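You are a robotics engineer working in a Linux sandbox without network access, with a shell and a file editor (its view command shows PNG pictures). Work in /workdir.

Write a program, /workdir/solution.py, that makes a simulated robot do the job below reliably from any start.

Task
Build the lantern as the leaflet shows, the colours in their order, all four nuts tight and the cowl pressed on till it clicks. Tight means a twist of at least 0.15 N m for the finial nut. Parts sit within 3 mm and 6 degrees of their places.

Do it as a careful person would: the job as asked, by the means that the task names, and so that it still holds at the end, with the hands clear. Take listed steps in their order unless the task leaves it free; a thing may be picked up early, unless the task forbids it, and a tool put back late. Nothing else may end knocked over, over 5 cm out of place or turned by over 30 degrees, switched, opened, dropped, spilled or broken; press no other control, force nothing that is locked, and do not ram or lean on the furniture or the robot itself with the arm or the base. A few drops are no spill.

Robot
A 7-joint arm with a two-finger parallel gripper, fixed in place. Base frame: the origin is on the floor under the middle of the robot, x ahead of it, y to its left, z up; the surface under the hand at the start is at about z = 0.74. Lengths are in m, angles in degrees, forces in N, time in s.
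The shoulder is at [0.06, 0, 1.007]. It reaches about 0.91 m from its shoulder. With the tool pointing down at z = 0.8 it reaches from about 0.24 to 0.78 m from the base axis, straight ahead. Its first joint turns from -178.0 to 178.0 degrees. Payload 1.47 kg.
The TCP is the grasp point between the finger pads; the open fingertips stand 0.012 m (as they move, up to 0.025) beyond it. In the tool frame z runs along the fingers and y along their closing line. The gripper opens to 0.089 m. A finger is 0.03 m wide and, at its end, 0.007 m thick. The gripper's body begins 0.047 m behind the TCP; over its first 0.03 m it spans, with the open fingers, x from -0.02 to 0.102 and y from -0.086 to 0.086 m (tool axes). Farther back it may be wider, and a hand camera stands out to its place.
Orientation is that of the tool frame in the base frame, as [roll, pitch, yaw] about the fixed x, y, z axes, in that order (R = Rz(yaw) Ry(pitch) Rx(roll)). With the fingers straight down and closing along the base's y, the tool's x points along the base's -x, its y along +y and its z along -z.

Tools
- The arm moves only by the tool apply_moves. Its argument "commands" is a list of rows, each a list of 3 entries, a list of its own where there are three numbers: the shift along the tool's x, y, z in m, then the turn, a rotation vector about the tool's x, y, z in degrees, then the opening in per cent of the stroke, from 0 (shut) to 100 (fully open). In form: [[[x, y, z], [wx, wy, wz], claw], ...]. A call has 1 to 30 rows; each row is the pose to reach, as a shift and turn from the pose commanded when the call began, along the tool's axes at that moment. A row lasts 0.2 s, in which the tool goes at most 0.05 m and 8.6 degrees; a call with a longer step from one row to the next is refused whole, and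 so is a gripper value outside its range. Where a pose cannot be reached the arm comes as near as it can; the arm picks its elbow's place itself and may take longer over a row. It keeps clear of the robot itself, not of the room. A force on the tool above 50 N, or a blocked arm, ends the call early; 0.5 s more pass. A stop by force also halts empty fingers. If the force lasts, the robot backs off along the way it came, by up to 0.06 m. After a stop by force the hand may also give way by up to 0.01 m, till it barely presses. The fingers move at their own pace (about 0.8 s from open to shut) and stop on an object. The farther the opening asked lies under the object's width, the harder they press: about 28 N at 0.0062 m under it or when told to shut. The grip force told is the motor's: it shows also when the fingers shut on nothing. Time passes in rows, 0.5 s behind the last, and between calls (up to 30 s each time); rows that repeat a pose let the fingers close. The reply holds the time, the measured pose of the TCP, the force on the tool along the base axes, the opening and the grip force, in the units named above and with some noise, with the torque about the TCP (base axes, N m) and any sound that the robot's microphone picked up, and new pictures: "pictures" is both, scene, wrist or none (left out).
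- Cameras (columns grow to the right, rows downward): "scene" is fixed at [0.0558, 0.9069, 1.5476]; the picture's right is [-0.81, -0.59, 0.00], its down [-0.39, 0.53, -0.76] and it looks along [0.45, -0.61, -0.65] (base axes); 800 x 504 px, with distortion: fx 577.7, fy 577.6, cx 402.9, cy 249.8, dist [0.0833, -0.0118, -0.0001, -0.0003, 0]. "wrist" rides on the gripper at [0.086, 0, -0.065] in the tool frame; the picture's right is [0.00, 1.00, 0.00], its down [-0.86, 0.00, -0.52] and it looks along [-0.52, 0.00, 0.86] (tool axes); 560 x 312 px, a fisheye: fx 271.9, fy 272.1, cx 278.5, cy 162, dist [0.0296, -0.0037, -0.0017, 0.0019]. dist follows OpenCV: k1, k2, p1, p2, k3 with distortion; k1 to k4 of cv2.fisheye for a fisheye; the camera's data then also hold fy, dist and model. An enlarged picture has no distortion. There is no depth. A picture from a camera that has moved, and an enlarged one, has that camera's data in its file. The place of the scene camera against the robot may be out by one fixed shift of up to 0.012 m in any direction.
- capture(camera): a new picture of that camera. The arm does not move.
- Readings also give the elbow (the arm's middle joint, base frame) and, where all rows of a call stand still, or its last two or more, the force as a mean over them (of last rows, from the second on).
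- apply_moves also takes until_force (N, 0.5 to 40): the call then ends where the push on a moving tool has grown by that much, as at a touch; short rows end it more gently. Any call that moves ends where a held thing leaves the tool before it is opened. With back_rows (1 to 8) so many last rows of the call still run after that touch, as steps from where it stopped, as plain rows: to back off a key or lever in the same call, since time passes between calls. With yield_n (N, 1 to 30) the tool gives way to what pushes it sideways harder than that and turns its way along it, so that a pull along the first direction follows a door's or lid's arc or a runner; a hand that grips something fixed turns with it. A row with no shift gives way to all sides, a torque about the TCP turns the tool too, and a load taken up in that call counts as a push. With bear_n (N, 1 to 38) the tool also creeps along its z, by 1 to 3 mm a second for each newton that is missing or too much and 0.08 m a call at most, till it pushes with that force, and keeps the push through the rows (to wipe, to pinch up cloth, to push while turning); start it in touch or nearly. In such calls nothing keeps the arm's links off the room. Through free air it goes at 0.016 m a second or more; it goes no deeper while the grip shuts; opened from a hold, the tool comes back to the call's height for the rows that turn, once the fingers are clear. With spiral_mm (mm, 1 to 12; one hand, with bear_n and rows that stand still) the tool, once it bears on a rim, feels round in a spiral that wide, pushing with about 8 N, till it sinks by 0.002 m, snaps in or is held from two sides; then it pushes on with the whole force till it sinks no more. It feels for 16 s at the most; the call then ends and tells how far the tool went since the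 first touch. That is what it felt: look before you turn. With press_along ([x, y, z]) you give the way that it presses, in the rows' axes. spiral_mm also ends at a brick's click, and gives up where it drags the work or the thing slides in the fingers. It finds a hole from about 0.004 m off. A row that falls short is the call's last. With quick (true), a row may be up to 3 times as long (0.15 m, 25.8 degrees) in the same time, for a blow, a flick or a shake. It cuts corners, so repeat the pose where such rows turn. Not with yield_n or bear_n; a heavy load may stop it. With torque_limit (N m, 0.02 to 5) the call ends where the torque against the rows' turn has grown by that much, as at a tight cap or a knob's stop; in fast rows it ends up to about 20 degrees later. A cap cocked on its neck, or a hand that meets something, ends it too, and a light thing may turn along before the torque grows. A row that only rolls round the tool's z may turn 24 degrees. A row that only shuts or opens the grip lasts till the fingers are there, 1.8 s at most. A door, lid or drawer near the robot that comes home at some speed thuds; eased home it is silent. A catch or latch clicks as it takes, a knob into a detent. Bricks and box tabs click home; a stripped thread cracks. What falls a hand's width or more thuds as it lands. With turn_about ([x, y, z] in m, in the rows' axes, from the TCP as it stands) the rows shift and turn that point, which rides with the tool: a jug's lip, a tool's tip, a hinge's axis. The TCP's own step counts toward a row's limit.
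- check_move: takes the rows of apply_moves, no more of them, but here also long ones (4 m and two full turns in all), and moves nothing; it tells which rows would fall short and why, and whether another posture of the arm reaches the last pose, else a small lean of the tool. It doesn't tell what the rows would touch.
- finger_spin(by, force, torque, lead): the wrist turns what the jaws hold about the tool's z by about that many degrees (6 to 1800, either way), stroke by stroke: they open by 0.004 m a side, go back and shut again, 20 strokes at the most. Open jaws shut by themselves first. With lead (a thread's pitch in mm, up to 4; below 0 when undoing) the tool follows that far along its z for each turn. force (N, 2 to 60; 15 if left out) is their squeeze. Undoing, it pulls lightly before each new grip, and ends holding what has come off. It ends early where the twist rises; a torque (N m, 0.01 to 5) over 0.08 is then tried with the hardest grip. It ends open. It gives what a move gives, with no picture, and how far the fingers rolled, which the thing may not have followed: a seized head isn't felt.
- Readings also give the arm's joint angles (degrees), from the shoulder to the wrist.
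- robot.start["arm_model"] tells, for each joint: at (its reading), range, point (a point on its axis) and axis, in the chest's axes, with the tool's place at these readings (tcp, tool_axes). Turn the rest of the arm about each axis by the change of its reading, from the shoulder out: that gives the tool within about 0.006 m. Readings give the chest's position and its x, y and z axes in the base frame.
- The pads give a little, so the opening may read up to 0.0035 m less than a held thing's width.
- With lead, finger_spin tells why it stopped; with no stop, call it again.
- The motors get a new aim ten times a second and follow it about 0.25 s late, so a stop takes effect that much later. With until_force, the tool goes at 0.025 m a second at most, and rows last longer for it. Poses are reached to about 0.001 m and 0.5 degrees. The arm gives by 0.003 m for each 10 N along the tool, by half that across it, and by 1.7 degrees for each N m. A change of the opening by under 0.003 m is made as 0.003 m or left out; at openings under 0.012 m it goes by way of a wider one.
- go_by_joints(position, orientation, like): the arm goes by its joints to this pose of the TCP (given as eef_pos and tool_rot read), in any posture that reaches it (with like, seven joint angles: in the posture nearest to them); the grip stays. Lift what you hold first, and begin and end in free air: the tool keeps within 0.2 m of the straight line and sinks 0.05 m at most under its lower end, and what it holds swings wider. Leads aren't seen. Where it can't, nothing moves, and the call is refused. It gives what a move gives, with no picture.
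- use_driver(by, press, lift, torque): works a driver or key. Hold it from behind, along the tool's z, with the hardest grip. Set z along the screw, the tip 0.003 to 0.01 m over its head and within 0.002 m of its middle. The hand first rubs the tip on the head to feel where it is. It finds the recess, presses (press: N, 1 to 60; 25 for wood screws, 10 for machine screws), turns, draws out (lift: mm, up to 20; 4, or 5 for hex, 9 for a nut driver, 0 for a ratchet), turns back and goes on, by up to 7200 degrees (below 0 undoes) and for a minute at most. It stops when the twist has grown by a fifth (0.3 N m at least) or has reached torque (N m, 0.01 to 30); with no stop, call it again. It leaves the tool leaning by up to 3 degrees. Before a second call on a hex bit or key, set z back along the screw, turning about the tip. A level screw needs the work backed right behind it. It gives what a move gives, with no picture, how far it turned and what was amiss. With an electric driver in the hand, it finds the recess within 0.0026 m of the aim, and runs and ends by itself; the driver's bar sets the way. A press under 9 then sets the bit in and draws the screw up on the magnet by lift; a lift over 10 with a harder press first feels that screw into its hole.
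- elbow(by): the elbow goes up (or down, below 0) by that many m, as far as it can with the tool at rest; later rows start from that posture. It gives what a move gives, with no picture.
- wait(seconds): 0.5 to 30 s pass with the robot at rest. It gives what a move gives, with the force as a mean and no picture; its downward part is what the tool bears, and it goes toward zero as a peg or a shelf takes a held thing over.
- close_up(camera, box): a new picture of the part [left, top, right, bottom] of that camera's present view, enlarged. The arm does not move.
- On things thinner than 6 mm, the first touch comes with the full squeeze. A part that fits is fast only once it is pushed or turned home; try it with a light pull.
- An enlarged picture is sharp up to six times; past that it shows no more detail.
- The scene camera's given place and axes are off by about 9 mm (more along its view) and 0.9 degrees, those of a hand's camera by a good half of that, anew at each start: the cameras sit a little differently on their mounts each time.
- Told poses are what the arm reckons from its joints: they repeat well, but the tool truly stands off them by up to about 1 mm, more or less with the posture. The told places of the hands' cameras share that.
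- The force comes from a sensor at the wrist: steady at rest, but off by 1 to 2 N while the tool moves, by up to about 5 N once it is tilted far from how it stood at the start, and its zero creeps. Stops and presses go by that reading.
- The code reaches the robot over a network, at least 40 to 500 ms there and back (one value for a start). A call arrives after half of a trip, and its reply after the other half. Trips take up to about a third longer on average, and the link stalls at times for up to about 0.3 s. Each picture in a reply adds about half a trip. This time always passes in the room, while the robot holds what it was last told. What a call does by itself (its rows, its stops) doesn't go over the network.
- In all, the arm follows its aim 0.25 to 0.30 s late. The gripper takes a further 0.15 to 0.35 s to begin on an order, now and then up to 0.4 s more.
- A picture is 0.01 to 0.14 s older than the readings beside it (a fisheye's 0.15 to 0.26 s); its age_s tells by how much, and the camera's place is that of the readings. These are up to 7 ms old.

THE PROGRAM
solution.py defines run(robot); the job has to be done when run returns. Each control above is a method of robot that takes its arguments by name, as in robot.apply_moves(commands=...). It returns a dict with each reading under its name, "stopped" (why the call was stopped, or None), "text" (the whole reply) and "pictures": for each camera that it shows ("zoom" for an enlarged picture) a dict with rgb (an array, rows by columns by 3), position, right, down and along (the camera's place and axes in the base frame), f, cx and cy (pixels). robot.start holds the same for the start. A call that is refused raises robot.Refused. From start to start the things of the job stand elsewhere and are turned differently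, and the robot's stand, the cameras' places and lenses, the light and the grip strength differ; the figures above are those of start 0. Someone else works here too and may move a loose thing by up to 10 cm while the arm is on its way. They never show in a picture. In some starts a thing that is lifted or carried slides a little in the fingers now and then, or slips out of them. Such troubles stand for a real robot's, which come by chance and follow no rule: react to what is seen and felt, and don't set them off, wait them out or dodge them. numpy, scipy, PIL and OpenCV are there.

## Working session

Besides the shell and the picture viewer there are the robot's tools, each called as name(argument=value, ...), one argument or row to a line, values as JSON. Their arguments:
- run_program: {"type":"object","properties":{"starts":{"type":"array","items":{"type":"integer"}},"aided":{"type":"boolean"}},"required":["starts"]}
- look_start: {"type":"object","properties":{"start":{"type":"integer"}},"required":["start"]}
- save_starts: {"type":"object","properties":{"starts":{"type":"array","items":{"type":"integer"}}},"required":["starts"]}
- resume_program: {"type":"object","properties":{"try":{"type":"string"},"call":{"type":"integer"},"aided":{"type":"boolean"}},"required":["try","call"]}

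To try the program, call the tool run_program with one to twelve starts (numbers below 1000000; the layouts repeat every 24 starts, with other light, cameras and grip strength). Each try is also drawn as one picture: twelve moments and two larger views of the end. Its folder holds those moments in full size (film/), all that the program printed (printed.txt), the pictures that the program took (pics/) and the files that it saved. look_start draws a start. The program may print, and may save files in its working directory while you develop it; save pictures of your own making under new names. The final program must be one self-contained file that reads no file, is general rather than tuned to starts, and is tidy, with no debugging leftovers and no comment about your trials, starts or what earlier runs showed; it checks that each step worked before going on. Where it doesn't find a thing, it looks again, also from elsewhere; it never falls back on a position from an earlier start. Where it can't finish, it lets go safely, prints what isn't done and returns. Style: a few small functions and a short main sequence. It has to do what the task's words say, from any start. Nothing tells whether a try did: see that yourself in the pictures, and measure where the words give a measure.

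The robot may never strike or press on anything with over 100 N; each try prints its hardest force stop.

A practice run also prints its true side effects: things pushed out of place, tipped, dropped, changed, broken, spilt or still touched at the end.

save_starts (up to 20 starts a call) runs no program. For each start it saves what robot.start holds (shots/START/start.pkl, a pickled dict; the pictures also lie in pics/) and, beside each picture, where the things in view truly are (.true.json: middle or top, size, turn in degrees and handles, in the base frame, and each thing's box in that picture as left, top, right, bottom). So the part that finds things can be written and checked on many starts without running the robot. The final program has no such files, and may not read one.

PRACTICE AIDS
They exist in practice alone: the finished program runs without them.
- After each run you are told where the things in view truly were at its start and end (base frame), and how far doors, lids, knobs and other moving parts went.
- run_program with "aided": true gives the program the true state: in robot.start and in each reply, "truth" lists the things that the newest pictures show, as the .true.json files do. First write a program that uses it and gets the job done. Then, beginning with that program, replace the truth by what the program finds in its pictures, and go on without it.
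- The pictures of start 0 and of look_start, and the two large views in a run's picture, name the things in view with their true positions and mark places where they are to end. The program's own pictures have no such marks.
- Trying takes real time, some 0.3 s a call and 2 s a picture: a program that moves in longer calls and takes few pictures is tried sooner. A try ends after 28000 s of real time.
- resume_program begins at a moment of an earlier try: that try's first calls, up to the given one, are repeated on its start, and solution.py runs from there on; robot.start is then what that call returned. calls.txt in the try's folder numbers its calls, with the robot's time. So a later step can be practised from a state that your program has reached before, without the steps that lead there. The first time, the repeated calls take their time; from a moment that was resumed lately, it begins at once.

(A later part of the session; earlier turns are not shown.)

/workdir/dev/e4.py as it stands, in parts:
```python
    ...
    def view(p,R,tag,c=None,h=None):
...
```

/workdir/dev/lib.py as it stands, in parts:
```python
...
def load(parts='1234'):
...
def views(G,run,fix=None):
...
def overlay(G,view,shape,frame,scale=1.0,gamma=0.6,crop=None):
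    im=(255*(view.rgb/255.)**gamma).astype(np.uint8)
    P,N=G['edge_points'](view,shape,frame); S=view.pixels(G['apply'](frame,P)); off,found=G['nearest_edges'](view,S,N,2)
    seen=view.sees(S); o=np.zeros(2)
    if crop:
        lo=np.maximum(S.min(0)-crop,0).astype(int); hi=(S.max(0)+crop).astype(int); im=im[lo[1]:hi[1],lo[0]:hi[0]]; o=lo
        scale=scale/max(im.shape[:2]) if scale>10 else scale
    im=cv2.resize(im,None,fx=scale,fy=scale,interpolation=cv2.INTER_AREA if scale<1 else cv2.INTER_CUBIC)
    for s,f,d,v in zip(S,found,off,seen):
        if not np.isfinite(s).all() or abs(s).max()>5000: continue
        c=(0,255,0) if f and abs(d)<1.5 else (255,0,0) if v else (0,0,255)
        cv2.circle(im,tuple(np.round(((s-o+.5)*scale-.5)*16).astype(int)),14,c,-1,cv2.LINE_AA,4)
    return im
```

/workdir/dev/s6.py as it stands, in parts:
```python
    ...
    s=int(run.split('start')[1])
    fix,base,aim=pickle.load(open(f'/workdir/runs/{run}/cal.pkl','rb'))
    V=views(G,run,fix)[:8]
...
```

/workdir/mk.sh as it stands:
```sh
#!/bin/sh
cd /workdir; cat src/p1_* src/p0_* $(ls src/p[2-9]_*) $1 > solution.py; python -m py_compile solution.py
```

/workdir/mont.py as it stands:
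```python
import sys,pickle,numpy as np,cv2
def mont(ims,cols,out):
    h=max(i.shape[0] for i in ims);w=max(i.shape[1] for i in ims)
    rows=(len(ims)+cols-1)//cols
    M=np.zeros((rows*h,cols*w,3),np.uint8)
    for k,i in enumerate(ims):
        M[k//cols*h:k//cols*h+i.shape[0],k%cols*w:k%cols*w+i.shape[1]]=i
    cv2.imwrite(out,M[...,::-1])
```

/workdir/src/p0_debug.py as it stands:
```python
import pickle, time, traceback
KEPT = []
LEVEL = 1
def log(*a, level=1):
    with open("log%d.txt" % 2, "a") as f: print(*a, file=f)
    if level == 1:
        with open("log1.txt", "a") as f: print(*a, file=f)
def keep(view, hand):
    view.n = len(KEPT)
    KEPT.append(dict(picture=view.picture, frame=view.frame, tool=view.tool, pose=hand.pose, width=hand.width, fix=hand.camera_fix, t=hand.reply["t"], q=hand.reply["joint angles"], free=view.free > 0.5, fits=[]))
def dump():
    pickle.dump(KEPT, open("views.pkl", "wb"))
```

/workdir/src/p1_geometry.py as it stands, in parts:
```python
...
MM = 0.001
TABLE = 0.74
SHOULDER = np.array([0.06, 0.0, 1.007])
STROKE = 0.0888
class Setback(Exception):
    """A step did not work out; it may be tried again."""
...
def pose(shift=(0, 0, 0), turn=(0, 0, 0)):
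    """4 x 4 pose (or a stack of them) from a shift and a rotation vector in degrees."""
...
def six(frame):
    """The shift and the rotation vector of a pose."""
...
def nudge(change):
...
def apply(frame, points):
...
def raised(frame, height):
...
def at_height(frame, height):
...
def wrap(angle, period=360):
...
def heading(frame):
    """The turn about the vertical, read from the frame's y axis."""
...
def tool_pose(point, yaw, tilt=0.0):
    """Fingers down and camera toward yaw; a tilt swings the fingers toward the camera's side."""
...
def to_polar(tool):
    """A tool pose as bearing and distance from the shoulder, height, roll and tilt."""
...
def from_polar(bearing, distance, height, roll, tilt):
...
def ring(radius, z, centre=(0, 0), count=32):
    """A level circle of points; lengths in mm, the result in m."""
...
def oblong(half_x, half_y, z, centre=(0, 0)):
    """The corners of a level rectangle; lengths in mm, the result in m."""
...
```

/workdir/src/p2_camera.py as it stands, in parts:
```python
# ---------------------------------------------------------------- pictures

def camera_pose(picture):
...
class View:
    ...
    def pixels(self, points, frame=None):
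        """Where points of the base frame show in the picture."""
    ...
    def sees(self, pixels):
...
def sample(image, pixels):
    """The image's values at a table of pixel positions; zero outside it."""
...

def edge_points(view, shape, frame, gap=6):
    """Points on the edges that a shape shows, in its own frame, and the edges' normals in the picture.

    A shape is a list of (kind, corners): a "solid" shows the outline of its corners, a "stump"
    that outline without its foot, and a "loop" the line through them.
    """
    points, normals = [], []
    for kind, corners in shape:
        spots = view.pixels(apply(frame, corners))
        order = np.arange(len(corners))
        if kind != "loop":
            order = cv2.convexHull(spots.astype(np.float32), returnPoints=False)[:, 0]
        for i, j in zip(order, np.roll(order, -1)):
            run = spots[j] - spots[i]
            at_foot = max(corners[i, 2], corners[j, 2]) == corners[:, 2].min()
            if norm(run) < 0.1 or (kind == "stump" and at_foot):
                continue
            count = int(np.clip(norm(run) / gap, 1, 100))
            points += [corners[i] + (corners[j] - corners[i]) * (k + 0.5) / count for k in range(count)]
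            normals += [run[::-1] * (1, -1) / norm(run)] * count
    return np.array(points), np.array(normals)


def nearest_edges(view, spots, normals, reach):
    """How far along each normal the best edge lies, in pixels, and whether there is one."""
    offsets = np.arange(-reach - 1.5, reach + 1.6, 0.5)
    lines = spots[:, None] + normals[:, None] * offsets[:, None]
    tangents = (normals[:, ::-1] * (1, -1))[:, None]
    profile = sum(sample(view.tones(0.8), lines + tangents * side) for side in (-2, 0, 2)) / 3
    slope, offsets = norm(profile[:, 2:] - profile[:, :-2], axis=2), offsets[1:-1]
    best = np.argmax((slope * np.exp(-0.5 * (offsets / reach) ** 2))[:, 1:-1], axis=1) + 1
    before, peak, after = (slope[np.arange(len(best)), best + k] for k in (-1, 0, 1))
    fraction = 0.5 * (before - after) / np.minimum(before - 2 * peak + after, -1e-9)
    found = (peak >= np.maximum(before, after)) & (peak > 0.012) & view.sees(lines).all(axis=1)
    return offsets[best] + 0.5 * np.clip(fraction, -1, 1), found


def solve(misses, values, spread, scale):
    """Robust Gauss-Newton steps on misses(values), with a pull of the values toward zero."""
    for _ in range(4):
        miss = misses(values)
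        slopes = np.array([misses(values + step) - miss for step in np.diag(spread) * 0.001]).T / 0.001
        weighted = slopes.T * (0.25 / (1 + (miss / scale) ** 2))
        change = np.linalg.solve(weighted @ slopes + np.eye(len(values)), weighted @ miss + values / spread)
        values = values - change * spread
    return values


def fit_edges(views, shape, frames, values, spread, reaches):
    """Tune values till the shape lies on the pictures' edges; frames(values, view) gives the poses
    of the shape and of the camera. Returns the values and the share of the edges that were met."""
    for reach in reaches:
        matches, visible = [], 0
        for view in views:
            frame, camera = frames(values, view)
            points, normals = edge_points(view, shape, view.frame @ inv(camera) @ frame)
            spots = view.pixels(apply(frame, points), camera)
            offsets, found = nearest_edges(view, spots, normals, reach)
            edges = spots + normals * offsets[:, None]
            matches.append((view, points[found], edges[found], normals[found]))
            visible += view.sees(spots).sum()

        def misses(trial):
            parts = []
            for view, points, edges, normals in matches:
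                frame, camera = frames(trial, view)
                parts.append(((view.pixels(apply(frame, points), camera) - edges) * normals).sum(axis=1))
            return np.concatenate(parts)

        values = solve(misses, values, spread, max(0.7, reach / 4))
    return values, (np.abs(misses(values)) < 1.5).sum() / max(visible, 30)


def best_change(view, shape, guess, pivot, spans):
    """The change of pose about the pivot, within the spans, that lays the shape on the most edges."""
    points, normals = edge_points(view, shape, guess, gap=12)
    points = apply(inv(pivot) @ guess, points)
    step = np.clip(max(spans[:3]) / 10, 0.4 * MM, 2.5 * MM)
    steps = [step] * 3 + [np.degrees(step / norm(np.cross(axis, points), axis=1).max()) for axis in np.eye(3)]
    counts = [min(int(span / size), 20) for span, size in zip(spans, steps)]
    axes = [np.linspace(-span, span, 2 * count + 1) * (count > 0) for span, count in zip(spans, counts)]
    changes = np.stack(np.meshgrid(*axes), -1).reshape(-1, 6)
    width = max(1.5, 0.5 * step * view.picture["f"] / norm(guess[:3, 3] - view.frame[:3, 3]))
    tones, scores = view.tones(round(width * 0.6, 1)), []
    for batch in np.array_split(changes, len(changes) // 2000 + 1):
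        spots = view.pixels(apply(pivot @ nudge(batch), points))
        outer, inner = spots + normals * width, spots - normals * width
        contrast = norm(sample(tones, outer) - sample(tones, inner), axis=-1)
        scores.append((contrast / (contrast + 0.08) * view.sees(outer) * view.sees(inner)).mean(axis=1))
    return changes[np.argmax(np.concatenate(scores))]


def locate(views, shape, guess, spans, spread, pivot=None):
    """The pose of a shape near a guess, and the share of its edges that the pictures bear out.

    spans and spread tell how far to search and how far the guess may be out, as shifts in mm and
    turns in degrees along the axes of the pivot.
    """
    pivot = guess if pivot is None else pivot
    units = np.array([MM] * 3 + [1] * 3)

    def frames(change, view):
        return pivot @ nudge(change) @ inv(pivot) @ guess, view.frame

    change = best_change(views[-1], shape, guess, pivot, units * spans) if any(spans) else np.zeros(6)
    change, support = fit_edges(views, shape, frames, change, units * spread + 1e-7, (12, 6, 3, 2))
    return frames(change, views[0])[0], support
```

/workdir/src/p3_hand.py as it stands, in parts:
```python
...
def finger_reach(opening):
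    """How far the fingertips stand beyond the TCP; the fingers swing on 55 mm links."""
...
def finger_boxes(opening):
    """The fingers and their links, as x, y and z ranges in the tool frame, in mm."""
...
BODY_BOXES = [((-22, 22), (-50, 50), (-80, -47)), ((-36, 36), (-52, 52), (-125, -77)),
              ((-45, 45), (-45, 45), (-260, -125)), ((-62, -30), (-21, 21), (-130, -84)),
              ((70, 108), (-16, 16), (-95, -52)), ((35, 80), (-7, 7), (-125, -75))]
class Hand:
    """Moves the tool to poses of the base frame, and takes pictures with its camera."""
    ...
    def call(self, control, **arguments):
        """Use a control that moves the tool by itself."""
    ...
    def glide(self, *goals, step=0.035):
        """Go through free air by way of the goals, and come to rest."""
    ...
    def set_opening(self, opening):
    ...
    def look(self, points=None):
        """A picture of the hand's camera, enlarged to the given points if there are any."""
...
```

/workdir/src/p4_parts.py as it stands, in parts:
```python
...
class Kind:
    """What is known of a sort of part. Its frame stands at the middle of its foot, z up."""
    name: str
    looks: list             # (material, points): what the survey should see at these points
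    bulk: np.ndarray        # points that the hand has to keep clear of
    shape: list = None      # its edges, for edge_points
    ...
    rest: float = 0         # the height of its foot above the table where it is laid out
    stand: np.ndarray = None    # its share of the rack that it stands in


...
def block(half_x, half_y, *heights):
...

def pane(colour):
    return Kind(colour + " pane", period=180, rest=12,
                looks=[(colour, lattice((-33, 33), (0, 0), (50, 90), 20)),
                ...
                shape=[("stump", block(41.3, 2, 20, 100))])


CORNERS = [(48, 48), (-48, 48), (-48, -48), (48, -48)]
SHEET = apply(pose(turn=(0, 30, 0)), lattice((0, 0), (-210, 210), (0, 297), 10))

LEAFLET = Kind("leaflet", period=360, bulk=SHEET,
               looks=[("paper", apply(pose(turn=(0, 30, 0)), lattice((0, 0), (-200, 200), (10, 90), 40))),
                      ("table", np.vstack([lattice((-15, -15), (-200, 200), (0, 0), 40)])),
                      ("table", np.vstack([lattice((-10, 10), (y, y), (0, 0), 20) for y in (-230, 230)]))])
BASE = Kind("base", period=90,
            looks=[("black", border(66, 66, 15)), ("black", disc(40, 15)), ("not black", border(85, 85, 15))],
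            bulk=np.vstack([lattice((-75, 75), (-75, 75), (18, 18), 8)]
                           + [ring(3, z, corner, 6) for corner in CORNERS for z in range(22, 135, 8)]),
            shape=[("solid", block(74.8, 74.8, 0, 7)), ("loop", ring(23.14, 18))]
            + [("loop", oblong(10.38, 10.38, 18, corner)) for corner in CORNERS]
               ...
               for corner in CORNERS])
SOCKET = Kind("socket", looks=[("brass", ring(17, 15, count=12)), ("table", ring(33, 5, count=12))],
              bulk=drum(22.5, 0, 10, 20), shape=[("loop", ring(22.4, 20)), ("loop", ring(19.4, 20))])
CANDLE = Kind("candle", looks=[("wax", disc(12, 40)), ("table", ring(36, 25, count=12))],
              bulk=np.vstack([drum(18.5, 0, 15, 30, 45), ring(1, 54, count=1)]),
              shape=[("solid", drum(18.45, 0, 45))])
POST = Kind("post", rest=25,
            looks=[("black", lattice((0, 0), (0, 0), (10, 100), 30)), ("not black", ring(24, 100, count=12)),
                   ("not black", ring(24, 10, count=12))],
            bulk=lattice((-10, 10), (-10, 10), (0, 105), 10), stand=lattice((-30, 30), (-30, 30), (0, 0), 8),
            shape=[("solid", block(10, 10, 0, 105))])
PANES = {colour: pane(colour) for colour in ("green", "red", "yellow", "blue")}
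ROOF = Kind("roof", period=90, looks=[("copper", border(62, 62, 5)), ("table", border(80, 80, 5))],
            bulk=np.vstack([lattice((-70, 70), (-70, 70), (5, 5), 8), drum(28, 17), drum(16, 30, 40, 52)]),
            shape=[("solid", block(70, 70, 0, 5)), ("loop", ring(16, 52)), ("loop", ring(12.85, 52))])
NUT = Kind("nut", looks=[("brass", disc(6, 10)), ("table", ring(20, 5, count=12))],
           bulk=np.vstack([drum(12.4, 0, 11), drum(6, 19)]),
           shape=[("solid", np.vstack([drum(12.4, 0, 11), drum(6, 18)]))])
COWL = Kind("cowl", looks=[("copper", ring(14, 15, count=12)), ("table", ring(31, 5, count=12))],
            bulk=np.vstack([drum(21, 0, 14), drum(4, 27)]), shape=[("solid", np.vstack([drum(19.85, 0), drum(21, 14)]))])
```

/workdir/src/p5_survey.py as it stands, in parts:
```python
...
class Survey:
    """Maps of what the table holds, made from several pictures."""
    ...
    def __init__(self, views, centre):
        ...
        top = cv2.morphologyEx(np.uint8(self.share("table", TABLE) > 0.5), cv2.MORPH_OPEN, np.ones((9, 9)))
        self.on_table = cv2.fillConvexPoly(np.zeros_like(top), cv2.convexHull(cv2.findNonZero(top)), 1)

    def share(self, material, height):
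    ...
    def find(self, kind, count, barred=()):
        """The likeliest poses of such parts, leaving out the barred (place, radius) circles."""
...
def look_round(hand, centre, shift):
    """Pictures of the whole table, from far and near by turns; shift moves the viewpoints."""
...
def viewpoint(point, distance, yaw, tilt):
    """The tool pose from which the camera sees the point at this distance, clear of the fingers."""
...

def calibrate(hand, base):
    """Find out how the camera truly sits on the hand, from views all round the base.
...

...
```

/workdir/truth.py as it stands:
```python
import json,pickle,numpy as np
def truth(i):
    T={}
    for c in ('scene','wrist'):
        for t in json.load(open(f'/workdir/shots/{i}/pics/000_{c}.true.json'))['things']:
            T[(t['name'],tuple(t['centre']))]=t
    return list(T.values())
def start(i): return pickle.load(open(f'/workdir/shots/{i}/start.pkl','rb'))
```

View /workdir/v/m1.png

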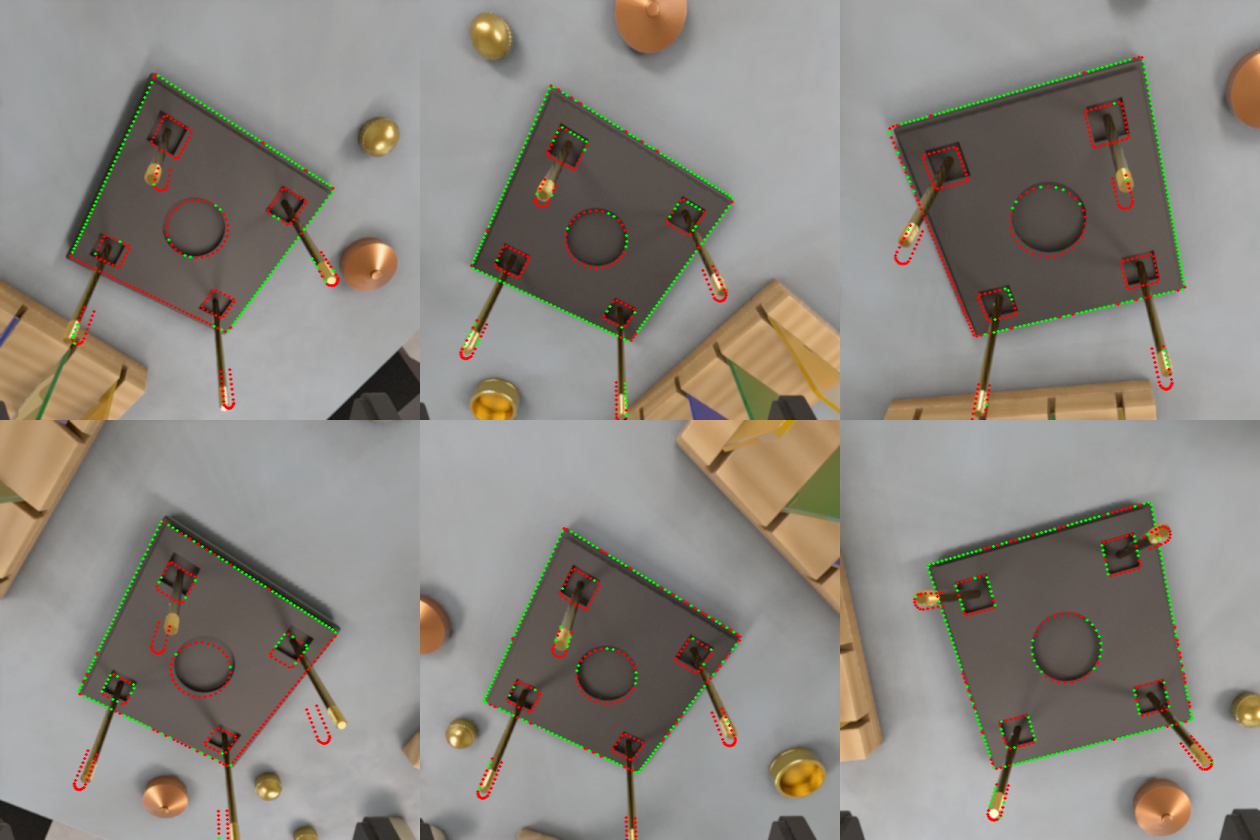

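```bash
cd /workdir && python - <<'EOF'
s=open('src/p2_camera.py').read()
a=s.index('def edge_points'); b=s.index('def solve')
s=s[:a]+'''def edge_points(view, shape, frame, gap=6):
    """Points on the edges that a shape shows, in its own frame, with the outward normals in the
    picture and the change of colour to expect from outside to inside.

    A shape is a list of (style, change, corners): a "solid" shows the outline of its corners,
    a "stump" that outline without its foot, and a "loop" the line through them.
    """
    found = []
    for style, change, corners in shape:
        spots = np.float32(view.pixels(apply(frame, corners)))
        order = np.arange(len(corners)) if style == "loop" else cv2.convexHull(spots, returnPoints=False)[:, 0]
        outward = np.sign(cv2.contourArea(spots[order], True)) * np.array([1, -1])
        for i, j in zip(order, np.roll(order, -1)):
            run = spots[j] - spots[i]
            at_foot = max(corners[i, 2], corners[j, 2]) == corners[:, 2].min()
            if norm(run) > 0.1 and not (style == "stump" and at_foot):
                count = int(np.clip(norm(run) / gap, 1, 100))
                found += [(corners[i] + (corners[j] - corners[i]) * (k + 0.5) / count,
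                           run[::-1] * outward / norm(run), change) for k in range(count)]
    return [np.array(column) for column in zip(*found)]


def contrast(step, changes):
    """How much of a step in colour goes the expected way; all of it where no way is expected."""
    return np.where(changes.any(axis=-1), np.maximum((step * changes).sum(axis=-1), 0), norm(step, axis=-1))


def nearest_edges(view, spots, normals, changes, reach):
    """How far along each normal the best edge lies, in pixels, and whether there is one."""
    offsets = np.arange(-reach - 1.5, reach + 1.6, 0.5)
    lines = spots[:, None] + normals[:, None] * offsets[:, None]
    tangents = (normals[:, ::-1] * (1, -1))[:, None]
    profile = sum(sample(view.tones(1.0), lines + tangents * side) for side in (-2, 0, 2)) / 3
    slope, offsets = contrast(profile[:, :-2] - profile[:, 2:], changes[:, None]), offsets[1:-1]
    best = np.argmax((slope * np.exp(-0.5 * (offsets / reach) ** 2))[:, 1:-1], axis=1) + 1
    before, peak, after = (slope[np.arange(len(best)), best + k] for k in (-1, 0, 1))
    fraction = 0.5 * (before - after) / np.minimum(before - 2 * peak + after, -1e-9)
    found = (peak >= np.maximum(before, after)) & (peak > 0.01) & view.sees(lines).all(axis=1)
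    return offsets[best] + 0.5 * np.clip(fraction, -1, 1), found


'''+s[b:]
s=s.replace("points, normals = edge_points(view, shape, view.frame","points, normals, changes = edge_points(view, shape, view.frame")
s=s.replace("nearest_edges(view, spots, normals, reach)\n            edges","nearest_edges(view, spots, normals, changes, reach)\n            edges")
a=s.index('def best_change'); b=s.index('def locate')
s=s[:a]+'''def best_shift(view, shape, guess, pivot, spans):
    """The change of pose about the pivot, within the spans, that lays the shape on the most edges."""
    points, normals, changes = edge_points(view, shape, guess, gap=12)
    points = apply(inv(pivot) @ guess, points)
    step = np.clip(max(spans[:3]) / 10, 0.4 * MM, 1.5 * MM)
    steps = [step] * 3 + [np.degrees(step / norm(np.cross(axis, points), axis=1).max()) for axis in np.eye(3)]
    counts = [min(int(span / size), 20) for span, size in zip(spans, steps)]
    axes = [np.linspace(-span, span, 2 * count + 1) * (count > 0) for span, count in zip(spans, counts)]
    shifts = np.stack(np.meshgrid(*axes), -1).reshape(-1, 6)
    width = max(1.5, 0.6 * step * view.picture["f"] / norm(guess[:3, 3] - view.frame[:3, 3]))
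    tones, scores = view.tones(round(width * 0.6, 1)), []
    for batch in np.array_split(shifts, len(shifts) // 2000 + 1):
        spots = view.pixels(apply(pivot @ nudge(batch), points))
        outer, inner = spots + normals * width, spots - normals * width
        strength = contrast(sample(tones, inner) - sample(tones, outer), changes)
        scores.append((strength / (strength + 0.08) * view.sees(outer) * view.sees(inner)).mean(axis=1))
    return shifts[np.argmax(np.concatenate(scores))]


'''+s[b:]
s=s.replace("best_change(","best_shift(").replace("(12, 6, 3, 2))","(9, 5, 3, 2))")
open('src/p2_camera.py','w').write(s)

s=open('src/p4_parts.py').read()
s=s.replace('''CORNERS = [(48''','''ANY, DARKER, LIGHTER = np.zeros(3), np.full(3, -0.58), np.full(3, 0.58)
WARMER = np.array([0.6, 0.2, -0.8])
CORNERS = [(48''')
a=s.index('            shape=[("solid", block(74.8'); b=s.index('SOCKET = ')
s=s[:a]+'''            shape=[("solid", DARKER, block(74.8, 74.8, 0, 10))])
RECESSES = [("loop", DARKER, ring(23.14, 18))] + [("loop", DARKER, oblong(10.38, 10.38, 18, at)) for at in CORNERS]
ROD_TIPS = [("stump", WARMER, np.vstack([ring(3, 120, at, 16), ring(3, 132, at, 16), ring(2, 134, at, 16)]))
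            for at in CORNERS]
'''+s[b:]
import re
s=re.sub(r'\("(solid|loop|stump)", (?!DARKER|WARMER)',r'("\1", ANY, ',s)
a=s.index('def pane('); b=s.index('ANY, DARKER'); c=s.index('LEAFLET =')
s=s[:a]+s[b:c].rstrip()+'\n\n\n'+s[a:b]+s[c:]
open('src/p4_parts.py','w').write(s)

s=open('src/p5_survey.py').read()
s=s.replace('''        self.on_table = cv2.fillConvexPoly(np.zeros_like(top), cv2.convexHull(cv2.findNonZero(top)), 1)
''','''        outline = max(cv2.findContours(top, cv2.RETR_EXTERNAL, cv2.CHAIN_APPROX_SIMPLE)[0], key=cv2.contourArea)
        self.on_table = cv2.fillConvexPoly(np.zeros_like(top), cv2.convexHull(outline), 1)
''')
open('src/p5_survey.py','w').write(s)
s=open('dev/lib.py').read()
s=s.replace("P,N=G[","P,N,C=G[").replace("(view,S,N,2)","(view,S,N,C,2)")
open('dev/lib.py','w').write(s)
EOF
cd dev; cat > c1.py <<'EOF'
from lib import *
G=load('12345'); globals().update(G)
np.set_printoptions(suppress=True,linewidth=200)
U=np.tile([1000] * 3 + [1] * 3, 2)
for run in ('009_start1','009_start3','009_start21'):
    A=views(G,run); aim=pickle.load(open(f'/workdir/runs/{run}/cal.pkl','rb'))[2]
    base=Survey(A[:8],aim).find(BASE,1)[0]
    def frames(values, view): return base @ nudge(values[:6]), view.frame @ nudge(values[6:])
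    spread = np.array([0.02, 0.02, 0.0005, 0.1, 0.1, 5, 0.01, 0.01, 0.01, 0.6, 0.6, 0.6])
    v,s=fit_edges(A[:8],BASE.shape,frames,np.zeros(12),spread,(9,6,3,2)); print((six(base@nudge(v[:6]))*U[:6]).round(2),(v*U)[6:].round(2),round(s,2))
    V=A[8:]
    for reaches in ((16,10,),(6,4,),(3,2),(2,2)):
        v,s=fit_edges(V,RECESSES+ROD_TIPS,frames,v,spread,reaches); print((six(base@nudge(v[:6]))*U[:6]).round(2),(v*U)[6:].round(2),round(s,2))
    B=base@nudge(v[:6])
    for w in V: w.frame=w.frame@nudge(v[6:])
    for sh in (RECESSES,ROD_TIPS):
        print('  ',*[(six(inv(B)@locate([w],sh,B,(0,)*6,(3,3,0,0,0,0))[0])[:2]*1000).round(2) for w in V])
ims=[overlay(G,w,RECESSES+ROD_TIPS,B,400,crop=10) for w in V[1:]]
mont(ims,3,'/workdir/v/m1.png')
EOF
python c1.py
```

```text
[504.91 304.15 739.93  -0.     0.     0.16] [-6.95  1.04 -6.3   0.22  0.08  0.32] 0.73
[499.28 299.21 740.42  -0.01   0.1   -0.22] [-6.77  3.98 -4.1  -0.07 -0.06  0.67] 0.66
[499.18 299.12 740.53  -0.03   0.06  -0.21] [-6.79  3.61 -3.97 -0.16 -0.06  0.65] 0.87
[499.18 299.12 740.43  -0.03   0.05  -0.18] [-6.81  3.59 -3.86 -0.15 -0.05  0.61] 0.74
[499.18 299.12 740.47  -0.03   0.05  -0.16] [-6.84  3.62 -3.88 -0.15 -0.04  0.6 ] 0.75
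   [-0.02  0.21] [-0.14 -0.  ] [0.06 0.03] [-0.12 -0.22] [ 0.11 -0.05] [ 0.02 -0.12] [0.02 0.3 ]
   [-0.09 -0.25] [-0.15  0.08] [0.07 0.19] [-0.16 -0.2 ] [0.12 0.1 ] [-0.17 -0.02] [0.11 0.32]
[506.19 151.2  739.95  -0.     0.    -0.08] [-1.57  0.71 -0.05  0.18 -0.29 -0.18] 0.71
[499.69 149.52 740.64   0.03   0.15  -0.11] [-1.7   5.29  2.    0.06 -0.45 -0.16] 0.74
[499.63 149.52 740.87   0.01   0.05  -0.22] [-1.75  5.46  2.12  0.07 -0.46 -0.05] 0.88
[499.64 149.52 740.78   0.     0.04  -0.22] [-1.73  5.38  2.29  0.06 -0.46 -0.04] 0.76
[499.64 149.54 740.75   0.01   0.04  -0.22] [-1.74  5.37  2.34  0.07 -0.46 -0.04] 0.76
   [0.06 0.05] [-0.05  0.05] [0.01 0.02] [-0.1  -0.03] [-0.03 -0.35] [-0.08 -0.04] [0.1  0.11]
   [-0.01 -0.26] [-0.01  0.07] [0.17 0.11] [-0.11  0.04] [ 0.09 -0.09] [-0.08 -0.01] [0.09 0.05]
[199.77 507.47 739.94  -0.    -0.     0.1 ] [ 3.3  -6.84 -7.49  0.47  0.35  0.03] 0.65
[200.53 500.64 740.04   0.06   0.06   0.06] [ 4.31 -1.34 -3.27  0.5   0.31  0.09] 0.55
[200.58 500.25 740.23   0.12   0.05  -0.23] [ 4.45 -0.73 -3.41  0.54  0.29  0.35] 0.83
[200.59 500.24 740.22   0.11   0.06  -0.26] [ 4.44 -0.75 -3.31  0.53  0.28  0.39] 0.64
[200.6  500.24 740.2    0.1    0.06  -0.3 ] [ 4.5  -0.76 -3.28  0.53  0.27  0.43] 0.65
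   [0.15 0.01] [-0.26 -0.2 ] [0.14 0.12] [-0.06  0.13] [-0.16 -0.18] [-0.37  0.04] [0.06 0.12]
   [ 0.13 -0.2 ] [-0.28 -0.3 ] [ 0.24 -0.2 ] [ 0.17 -0.07] [-0.02 -0.12] [-0.49 -0.22] [ 0.03 -0.08]
```

View /workdir/v/m1.png

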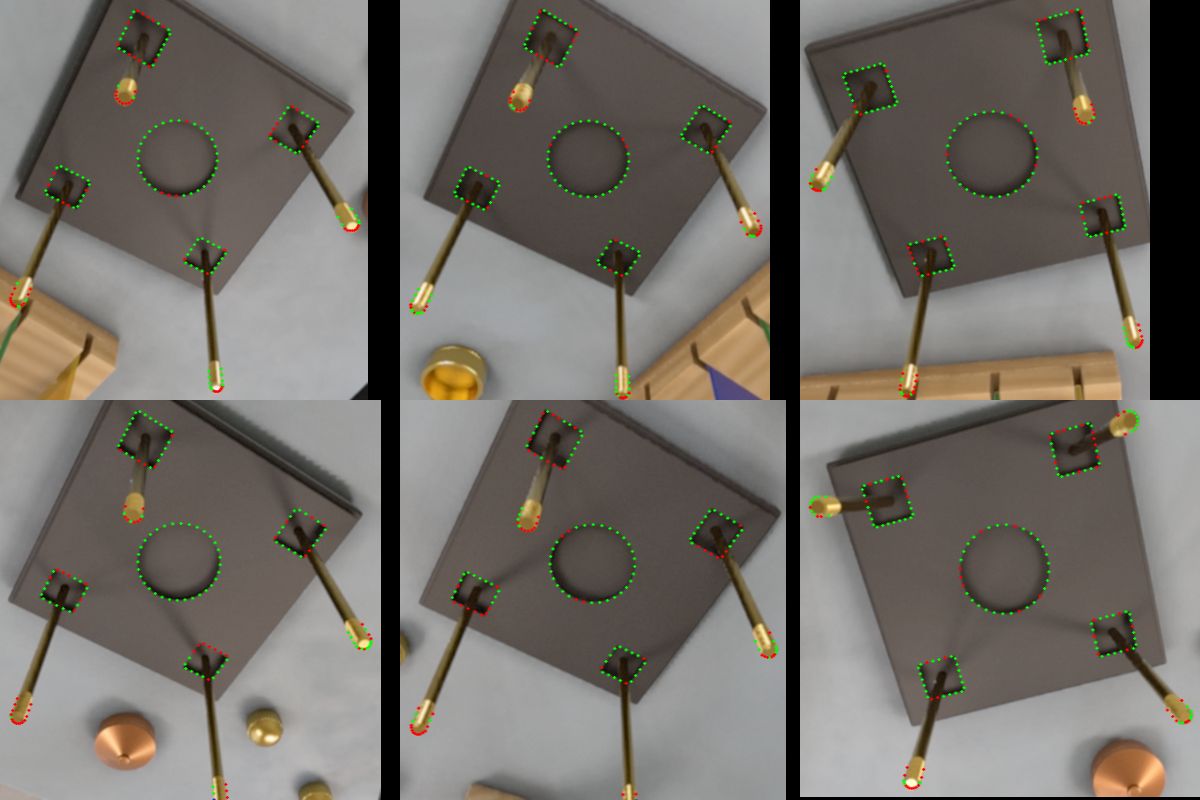

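```bash
cd /workdir && python - <<'EOF'
s=open('src/p5_survey.py').read()
a=s.index('def calibrate')
s=s[:a]+'''def calibrate(hand, base, far_views):
    """Find out how the camera truly sits on the hand, from views all round the base.
    Returns the base's pose."""
    centre, bearing, views = raised(base, 0.04)[:3, 3], to_polar(base)[0], []
    for distance, roll, tilt, aside in ((0.34, 0, 25, 0), (0.29, 0, 0, 0.12), (0.28, -45, 0, 0), (0.28, -135, 0, 0),
                                        (0.36, -90, 0, 0), (0.29, 0, 0, -0.12), (0.28, 45, 0, 0), (0.28, 135, 0, 0)):
        hand.glide(viewpoint(centre, distance, bearing + roll, tilt) @ pose((0, aside, 0)))
        views.append(hand.look(apply(base, np.vstack([oblong(85, 85, 10), oblong(55, 55, 134)]))))

    def frames(values, view):
        return base @ nudge(values[:6]), view.frame @ nudge(values[6:])

    spread = np.array([0.02, 0.02, 0.0005, 0.1, 0.1, 5, 0.01, 0.01, 0.01, 0.6, 0.6, 0.6])
    values, _ = fit_edges(far_views, BASE.shape, frames, np.zeros(12), spread, (9, 5))
    values, _ = fit_edges(views, BASE.shape, frames, values, spread, (30, 15, 8))
    values, support = fit_edges(views, RECESSES + ROD_TIPS, frames, values, spread, (14, 8, 5, 3, 3, 2))
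    log("calibrated", (values * np.tile([1000] * 3 + [1] * 3, 2)).round(2), "%.2f" % support, six(base @ nudge(values[:6])).round(4))  #dbg
    if support < 0.4:
        raise Setback("the base did not show clearly")
    hand.camera_fix = hand.camera_fix @ nudge(values[6:])
    return base @ nudge(values[:6])


'''
open('src/p5_survey.py','w').write(s)

s=open('src/p4_parts.py').read()
s=s.replace('''    stand: np.ndarray = None''','''    width: float = 0        # what it measures between the fingers
    band: tuple = None      # the heights between which the fingers touch it
    upright: bool = False   # it can be fitted only with the fingers straight down
    stand: np.ndarray = None''')
s=s.replace('period=180, rest=12,','period=180, rest=12, width=4, band=(76, 100),')
s=s.replace('SOCKET = Kind("socket", ','SOCKET = Kind("socket", width=45, band=(8, 20), upright=True,\n              ')
s=s.replace('CANDLE = Kind("candle", ','CANDLE = Kind("candle", width=37, band=(25, 45), upright=True,\n              ')
s=s.replace('POST = Kind("post", rest=25,','POST = Kind("post", period=90, rest=25, width=20, band=(78, 105),')
s=s.replace('ROOF = Kind("roof", period=90, ','ROOF = Kind("roof", period=90, width=32, band=(31, 52),\n            ')
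s=s.replace('NUT = Kind("nut", ','NUT = Kind("nut", width=25, band=(2.5, 11), upright=True,\n           ')
s=s.replace('COWL = Kind("cowl", ','COWL = Kind("cowl", width=42, band=(4, 15), upright=True,\n            ')
open('src/p4_parts.py','w').write(s)
EOF
cat > src/p6_plan.py <<'EOF'
# ---------------------------------------------------------------- choosing how to hold things

def overreach(tool):
    """By how much the pose lies beyond the arm's comfortable reach; below zero within it."""
    flange = tool[:3, 3] - 0.247 * tool[:3, 2] - SHOULDER
    along = flange @ tool[:3, 2]
    return np.hypot(norm(flange - along * tool[:3, 2]) - 0.076, along) - 0.635


def within_reach(tool):
    """The pose, drawn in toward the shoulder as far as need be."""
    place = to_polar(tool)
    while overreach(from_polar(*place)) > 0 and place[1] > 0.3:
        place[1] -= 2 * MM
    return from_polar(*place)


def climb(tool, height):
    """The way up from a pose to a height: straight, as long as the arm reaches."""
    levels = np.linspace(tool[2, 3], max(height, tool[2, 3]), 5)[1:]
    return [within_reach(at_height(tool, level)) for level in levels]


def clearance(tool, opening, obstacles):
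    """The least distance from the hand to the obstacles' points."""
    points = apply(inv(tool), obstacles)[:, None] / MM
    boxes = np.array(finger_boxes(opening) + BODY_BOXES)
    outside = np.maximum(boxes[..., 0] - points, points - boxes[..., 1])
    return MM * (norm(np.maximum(outside, 0), axis=-1) + np.minimum(outside.max(axis=-1), 0)).min()


def awkwardness(tool, opening, obstacles):
    """A price for the pose: high if it is out of reach or cramped, a little if it is rolled or tilted."""
    _, _, _, roll, tilt = to_polar(tool)
    price = (roll / 100) ** 2 + (abs(tilt) / 10 + 100 * (abs(roll) > 150) + 100 * (overreach(tool) > 0))
    if price < 100:
        near = obstacles[norm(obstacles - tool[:3, 3], axis=1) < 0.3]
        room = clearance(tool, opening, near) if len(near) else 1
        price += (max(0, 0.014 - room) / 0.003) ** 2 + 100 * (room < 0)
    return price


def grasp(kind, frame, yaw, tilt):
    """The tool pose at which the pads lie on the part's band."""
    low, high = np.multiply(kind.band, MM)
    tip = finger_reach(kind.width * MM)
    tool = tool_pose(frame[:3, 3], yaw, tilt) @ pose((0.3 * tilt * MM, 0, (high - low) / 2 - tip))
    corner = apply(tool, np.array([[-0.015, 0, tip]]))[0]
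    return raised(tool, frame[2, 3] + low - corner[2])


def likenesses(kind, frame):
    """The poses in which the part looks the same as in this one."""
    return [frame @ pose(turn=(0, 0, turn)) for turn in np.arange(0, 360, kind.period or 15)]


def best_seating(kind, seat, held, obstacles):
    """The price and the pose of the seat's likeness that the hand can best put the held part in."""
    options = [(awkwardness(frame @ inv(held), (kind.width + 10) * MM, obstacles)
                + 100 * (overreach(raised(frame @ inv(held), kind.travel * MM + 0.02)) > 0), frame)
               for frame in likenesses(kind, seat)]
    return min(options, key=lambda option: option[0])


def best_grasp(kind, frame, seat, obstacles):
    """The best yaw and tilt to take a part with, so that it lifts out and can be put in its seat."""
    options = []
    for tilt in range(0, 51, 5):
        onward = None
        for like in likenesses(kind, frame)[::1] if kind is not ROOF else likenesses(NUT, frame):
            tool = grasp(kind, frame, heading(like), tilt)
            price = awkwardness(tool, (kind.width + 14) * MM, obstacles)
            price += 100 * (overreach(raised(tool, kind.lift * MM)) > 0)
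            if price < 100 and not kind.upright:
                price += best_seating(kind, seat, inv(tool) @ frame, obstacles)[0]
            options.append((price + 8 * (kind.upright and tilt > 0), heading(like), tilt))
        if min(options)[0] < tilt / 10 + 0.5:
            break
    return min(options)


EOF
python - <<'EOF'
s=open('/workdir/src/p4_parts.py').read()
s=s.replace('''    upright: bool''','''    lift: float = 10        # how far it has to go straight up to come free
    travel: float = 0       # how far above its seat it first meets the lantern
    upright: bool''')
s=s.replace('band=(76, 100),','band=(76, 100), lift=105, travel=100,').replace('band=(78, 105),','band=(78, 105), lift=45, travel=121,').replace('band=(31, 52),','band=(31, 52), travel=16,')
s=s.replace('band=(8, 20),','band=(8, 20), travel=5,').replace('band=(25, 45),','band=(25, 45), travel=18,').replace('band=(2.5, 11),','band=(2.5, 11), travel=11,').replace('band=(4, 15),','band=(4, 15), travel=10,')
open('/workdir/src/p4_parts.py','w').write(s)
EOF
cd dev; cat > g1.py <<'EOF'
from lib import *
import time
G=load('123456'); globals().update(G)
names={'candle socket':SOCKET,'votive candle':CANDLE,'corner post':POST,**{k.name:k for k in PANES.values()},'lantern roof':ROOF,'finial nut':NUT,'chimney cowl':COWL}
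for s in range(24):
    T=truth(s); parts=[(names[t['name']],pose((*t['centre'][:2],TABLE+names[t['name']].rest*MM),(0,0,t['yaw']))) for t in T if t['name'] in names]
    out=[]; t0=time.time()
    left=list(parts)
    for k in names.values():
        for p in [p for p in parts if p[0] is k]:
            left=[q for q in left if q is not p]
            obs=np.vstack([apply(f,kk.bulk) for kk,f in left]+[apply(f,kk.stand) for kk,f in parts if kk.stand is not None])
            b=np.radians(to_polar(p[1])[0]); seat=pose((0.06+0.58*np.cos(b),0.58*np.sin(b),0.758+ (0.1 if k is ROOF else 0)),(0,0,np.degrees(b)))+0
            seat=pose((0.6,0.2,1.5))if 0 else seat
            price,yaw,tilt=best_grasp(k,p[1],seat,obs[norm(obs-seat[:3,3],axis=1)>0.15] if 0 else obs) if k.upright else min((awkwardness(grasp(k,p[1],heading(l),t),(k.width+14)*MM,obs)+100*(overreach(raised(grasp(k,p[1],heading(l),t),k.lift*MM))>0),heading(l),t) for l in likenesses(k if k is not ROOF else NUT,p[1]) for t in range(0,51,5))
            if tilt or price>2.5: out.append('%s %.0f r%d t%d'%(k.name.split()[0],price,wrap(yaw-to_polar(p[1])[0]),tilt))
    print(s,len(parts),'%.0fs'%(time.time()-t0),' | '.join(out))
EOF
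python g1.py
```

```text
0 16 1s post 1 r-1 t5 | post 1 r2 t5 | post 1 r7 t10 | post 1 r12 t10 | roof 2 r0 t15
1 16 1s red 1 r42 t5 | roof 4 r-5 t35
2 16 1s roof 5 r4 t45
3 16 1s roof 2 r0 t20
4 16 1s post 2 r44 t15 | roof 1 r-3 t10
5 16 1s red 3 r58 t25 | blue 1 r56 t5 | roof 3 r1 t25
6 16 1s 
7 16 1s candle 9 r1 t5 | roof 2 r-2 t20 | nut 9 r-3 t5
8 16 1s red 1 r68 t10 | roof 2 r2 t20 | nut 9 r2 t5
9 16 1s roof 1 r0 t10
10 16 1s red 1 r58 t10 | roof 2 r0 t15 | nut 9 r5 t10
11 16 1s red 1 r56 t10 | roof 2 r3 t20
12 16 0s post 1 r19 t5 | post 1 r23 t10 | red 4 r58 t35 | blue 2 r55 t15 | roof 3 r5 t30
13 16 1s roof 3 r-6 t30
14 16 1s roof 2 r-6 t20
15 16 1s red 106 r64 t45 | blue 3 r62 t25 | roof 2 r6 t20 | nut 9 r-5 t10
16 16 1s red 1 r53 t10 | nut 10 r6 t15
17 16 1s roof 4 r4 t35
18 16 1s green 1 r41 t5 | red 3 r47 t30 | blue 2 r44 t15 | roof 3 r-5 t25
19 16 1s roof 2 r-5 t15
20 16 1s socket 10 r-5 t15 | red 2 r68 t15 | roof 2 r-6 t20
21 16 1s socket 9 r4 t5 | post 1 r43 t5 | post 2 r-43 t20 | post 4 r-40 t35 | nut 11 r-4 t30
22 16 0s post 1 r1 t5 | post 1 r6 t5 | post 1 r11 t10 | post 1 r15 t10 | red 1 r51 t10 | roof 4 r0 t35
23 16 1s red 2 r68 t20
```

```bash
cd /workdir && sed -i 's/lift=105, travel=100/lift=65, travel=100/' src/p4_parts.py && cat > dev/e7.py <<'EOF'
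def run(robot):
    try:
        hand = Hand(robot)
        cam = camera_pose(robot.start["pictures"]["scene"])
        aim = cam[:3, 3] + cam[:3, 2] * (TABLE - cam[2, 3]) / cam[2, 2]
        hand.glide(at_height(hand.aim, 1.08), step=0.03)
        views = look_round(hand, aim, 0)
        hand.call("elbow", by=0.3)
        base = calibrate(hand, Survey(views, aim).find(BASE, 1)[0], views)
        pickle.dump((hand.camera_fix, base, aim), open("cal.pkl","wb"))
        for v in views: v.frame = v.frame @ hand.camera_fix
        S = Survey(views, aim)
        parts = [(k, f) for k, c in ((SOCKET,1),(CANDLE,1),(POST,4),*[(p,1) for p in PANES.values()],(ROOF,1),(NUT,4),(COWL,1),(LEAFLET,1)) for f in S.find(k, c, [(base[:3,3],0.085)])]
        P = np.array([f[:2,3] for k,f in parts if k is POST]); d=np.linalg.svd(P-P.mean(0))[2][0]
        parts = [(k, f@pose(turn=(0,0,np.degrees(np.arctan2(d[1],d[0])))) if k is POST else f) for k,f in parts]+[(BASE,base)]
        done={}
        for p in parts[:-2]:
            k,f=p
            done[k]=done.get(k,0)+1
            if done[k]>2: continue
            obs=np.vstack([apply(q[1],q[0].bulk) for q in parts if q is not p]+[apply(q[1],q[0].stand) for q in parts if q[0].stand is not None])
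            price,yaw,tilt=min((awkwardness(grasp(k,f,heading(l),t),(k.width+14)*MM,obs)+100*(overreach(raised(grasp(k,f,heading(l),t),k.lift*MM))>0),heading(l),t) for l in likenesses(k if k is not ROOF else NUT,f) for t in range(0,51,5))
            g=grasp(k,f,yaw,tilt); log(k.name,price,yaw,tilt)
            hover=g@pose((0,0,-0.07))
            hand.opening=STROKE
            hand.glide(*climb(hand.aim,1.0),*climb(hover,1.0)[::-1],hover)
            for back,op in ((0.07,STROKE),(0.035,(k.width+24)*MM)):
                hand.opening=op
                hand.glide(g@pose((0,0,-back))); hand.set_opening(op)
                pts=apply(f,np.vstack([c for _,_,c in k.shape]))
                hand.look(np.vstack([pts+np.array(o)*0.014 for o in ((1,0,0),(-1,0,0),(0,1,0),(0,-1,0))]))
                KEPT[-1]["guess"]=(k.name,f)
    except Exception:
        log(traceback.format_exc())
    dump()
EOF
./mk.sh dev/e7.py
```

```text
(no output)
```

run_program(
  starts=[21,18],
)

```text
start 21: the program ran to its end; ended at 182 s after 121 calls; force stops 0; side effects: none; picture: runs/010_start21/film.png
truly, at the start (base frame, m): candle socket middle [0.203, 0.702, 0.75], turned -82.0 degrees; votive candle middle [0.462, 0.433, 0.767], turned -70.0 degrees; corner post middle [0.427, 0.55, 0.818], turned 6.0 degrees; blue pane middle [0.014, 0.595, 0.802], turned -9.0 degrees; corner post middle [0.487, 0.555, 0.818], turned 6.0 degrees; yellow pane middle [-0.001, 0.496, 0.802], turned -9.0 degrees; corner post middle [0.547, 0.561, 0.818], turned 6.0 degrees; red pane middle [0.022, 0.644, 0.802], turned -9.0 degrees; corner post middle [0.606, 0.567, 0.818], turned 6.0 degrees; green pane middle [0.006, 0.546, 0.802], turned -9.0 degrees; lantern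 roof middle [-0.215, 0.51, 0.766], turned 58.0 degrees; finial nut middle [0.481, 0.692, 0.749], turned -66.0 degrees; finial nut middle [0.391, 0.383, 0.749], turned -99.0 degrees; finial nut middle [0.317, 0.421, 0.749], turned 98.0 degrees; finial nut middle [0.534, 0.345, 0.749], turned -31.0 degrees; chimney cowl middle [0.239, 0.361, 0.753], turned -29.0 degrees
truly, at the end (base frame, m): candle socket middle [0.203, 0.702, 0.75], turned -82.0 degrees; votive candle middle [0.462, 0.433, 0.767], turned -70.0 degrees; corner post middle [0.427, 0.55, 0.818], turned 6.0 degrees; blue pane middle [0.014, 0.595, 0.802], turned -9.0 degrees; corner post middle [0.487, 0.555, 0.818], turned 6.0 degrees; yellow pane middle [-0.001, 0.496, 0.802], turned -9.0 degrees; corner post middle [0.547, 0.561, 0.818], turned 6.0 degrees; red pane middle [0.022, 0.644, 0.802], turned -9.0 degrees; corner post middle [0.606, 0.567, 0.818], turned 6.0 degrees; lantern roof middle [-0.276, 0.545, 0.766], turned 59.0 degrees; finial nut middle [0.481, 0.692, 0.749], turned -66.0 degrees; finial nut middle [0.391, 0.383, 0.749], turned -99.0 degrees; finial nut middle [0.317, 0.421, 0.749], turned 98.0 degrees; finial nut middle [0.534, 0.345, 0.749], turned -31.0 degrees; chimney cowl middle [0.239, 0.361, 0.753], turned -29.0 degrees; lantern base middle [0.2, 0.5, 0.807], turned 0.0 degrees

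start 18: the program ran to its end; ended at 221 s after 123 calls; force stops 0; side effects: none; picture: runs/010_start18/film.png
truly, at the start (base frame, m): candle socket middle [0.407, 0.152, 0.75], turned -177.0 degrees; votive candle middle [0.438, -0.269, 0.767], turned 115.0 degrees; corner post middle [0.638, 0.039, 0.818], turned -89.0 degrees; blue pane middle [0.673, 0.39, 0.802], turned -103.0 degrees; corner post middle [0.639, -0.021, 0.818], turned -89.0 degrees; yellow pane middle [0.575, 0.412, 0.802], turned -103.0 degrees; corner post middle [0.64, -0.081, 0.818], turned -89.0 degrees; red pane middle [0.722, 0.379, 0.802], turned -103.0 degrees; corner post middle [0.641, -0.141, 0.818], turned -89.0 degrees; green pane middle [0.624, 0.401, 0.802], turned -103.0 degrees; lantern roof middle [0.591, 0.592, 0.766], turned 118.0 degrees; finial nut middle [0.672, 0.132, 0.749], turned -159.0 degrees; finial nut middle [0.498, 0.044, 0.749], turned -163.0 degrees; finial nut middle [0.425, -0.061, 0.749], turned 34.0 degrees; finial nut middle [0.754, -0.079, 0.749], turned -44.0 degrees; chimney cowl middle [0.448, -0.121, 0.753], turned 114.0 degrees
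truly, at the end (base frame, m): candle socket middle [0.407, 0.152, 0.75], turned -177.0 degrees; votive candle middle [0.438, -0.269, 0.767], turned 115.0 degrees; corner post middle [0.638, 0.039, 0.818], turned -89.0 degrees; blue pane middle [0.673, 0.39, 0.802], turned -103.0 degrees; corner post middle [0.639, -0.021, 0.818], turned -89.0 degrees; yellow pane middle [0.575, 0.412, 0.802], turned -103.0 degrees; corner post middle [0.64, -0.081, 0.818], turned -89.0 degrees; red pane middle [0.722, 0.379, 0.802], turned -103.0 degrees; corner post middle [0.641, -0.141, 0.818], turned -89.0 degrees; green pane middle [0.624, 0.401, 0.802], turned -103.0 degrees; lantern roof middle [0.591, 0.592, 0.766], turned 118.0 degrees; finial nut middle [0.672, 0.132, 0.749], turned -159.0 degrees; finial nut middle [0.498, 0.044, 0.749], turned -163.0 degrees; finial nut middle [0.425, -0.061, 0.749], turned 34.0 degrees; finial nut middle [0.754, -0.079, 0.749], turned -44.0 degrees; chimney cowl middle [0.448, -0.121, 0.753], turned 114.0 degrees
```

```bash
cd /workdir/dev && grep -h calib ../runs/010*/log1.txt; grep -h -A8 Trace ../runs/010*/log1.txt; cat > c2.py <<'EOF'
from lib import *
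G=load('123456'); globals().update(G)
np.set_printoptions(suppress=True,linewidth=200)
K={k.name:k for k in (SOCKET,CANDLE,POST,ROOF,NUT,COWL,*PANES.values())}
TN={'socket':'candle socket','candle':'votive candle','post':'corner post','roof':'lantern roof','nut':'finial nut','cowl':'chimney cowl'}
want=sys.argv[1].split(','); ims=[]
for run in sys.argv[2:]:
    T=truth(int(run.split('start')[1])%24)
    for v in views(G,run):
        if 'guess' not in v.rec: continue
        n,g=v.rec['guess']; k=K[n]
        if n.split()[-1] not in want: continue
        f,s=locate([v],k.shape,g,(10,10,0,0,0,7 if k.period else 0),(8,8,1,0,0,5 if k.period else 0))
        t=min([t for t in T if t['name']==TN.get(n,n)],key=lambda t:norm(t['centre'][:2]-g[:2,3]))
        print(run[4:],n,((f[:3,3]-(*t['centre'][:2],TABLE+k.rest*MM))*1000).round(1),'%.1f'%(wrap(heading(f)-t['yaw'],k.period) if k.period else 0),'%.2f'%s)
        ims.append(overlay(G,v,k.shape,f,300,crop=40))
mont(ims,4 if len(ims)<13 else 5,'/workdir/v/m1.png')
EOF
python c2.py socket,candle,cowl,nut 010_start21 010_start18
```

```text
calibrated [ 1.97 -2.33  0.36  0.09  0.04  0.09 -1.61 -2.25 -0.64  0.07  0.37  0.43] 0.55 [0.549  0.2009 0.7404 0.0918 0.0363 0.0941]
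calibrated [ 1.02e+01  2.00e+00  3.70e-01  1.00e-01  1.00e-02 -4.00e-02  3.83e+00
start21 socket [ 0.4  0.1 -0.4] 0.0 0.40
start21 socket [ 0.4 -0.1 -0.8] 0.0 0.35
start21 candle [ 1.3 -0.5 -1.4] 0.0 0.52
start21 candle [ 1.3 -0.4 -1.2] 0.0 0.48
start21 nut [ 1.5 -0.4  0.2] 0.0 0.36
start21 nut [ 1.2 -0.4 -0.4] 0.0 0.36
start21 nut [ 0.7 -0.6  0.4] 0.0 0.29
start21 nut [ 0.8 -0.9 -0.5] 0.0 0.29
start21 cowl [ 1.   0.1 -0.1] 0.0 0.41
start21 cowl [ 0.8 -0.2 -0.2] 0.0 0.42
start18 socket [-1.7  1.4 -1.8] 0.0 0.32
start18 socket [-1.5  1.4 -1.7] 0.0 0.20
start18 candle [ 1.5  1.7 -1.8] 0.0 0.40
start18 candle [ 1.5  1.8 -1.9] 0.0 0.39
start18 nut [ 0.1  1.3 -0.5] 0.0 0.35
start18 nut [ 0.5  1.5 -0.8] 0.0 0.32
start18 nut [ 0.2  1.2 -0.3] 0.0 0.32
start18 nut [ 0.3  1.3 -0.6] 0.0 0.39
start18 cowl [1.7 1.2 0.8] 0.0 0.36
start18 cowl [2.1 1.1 0.4] 0.0 0.32
```

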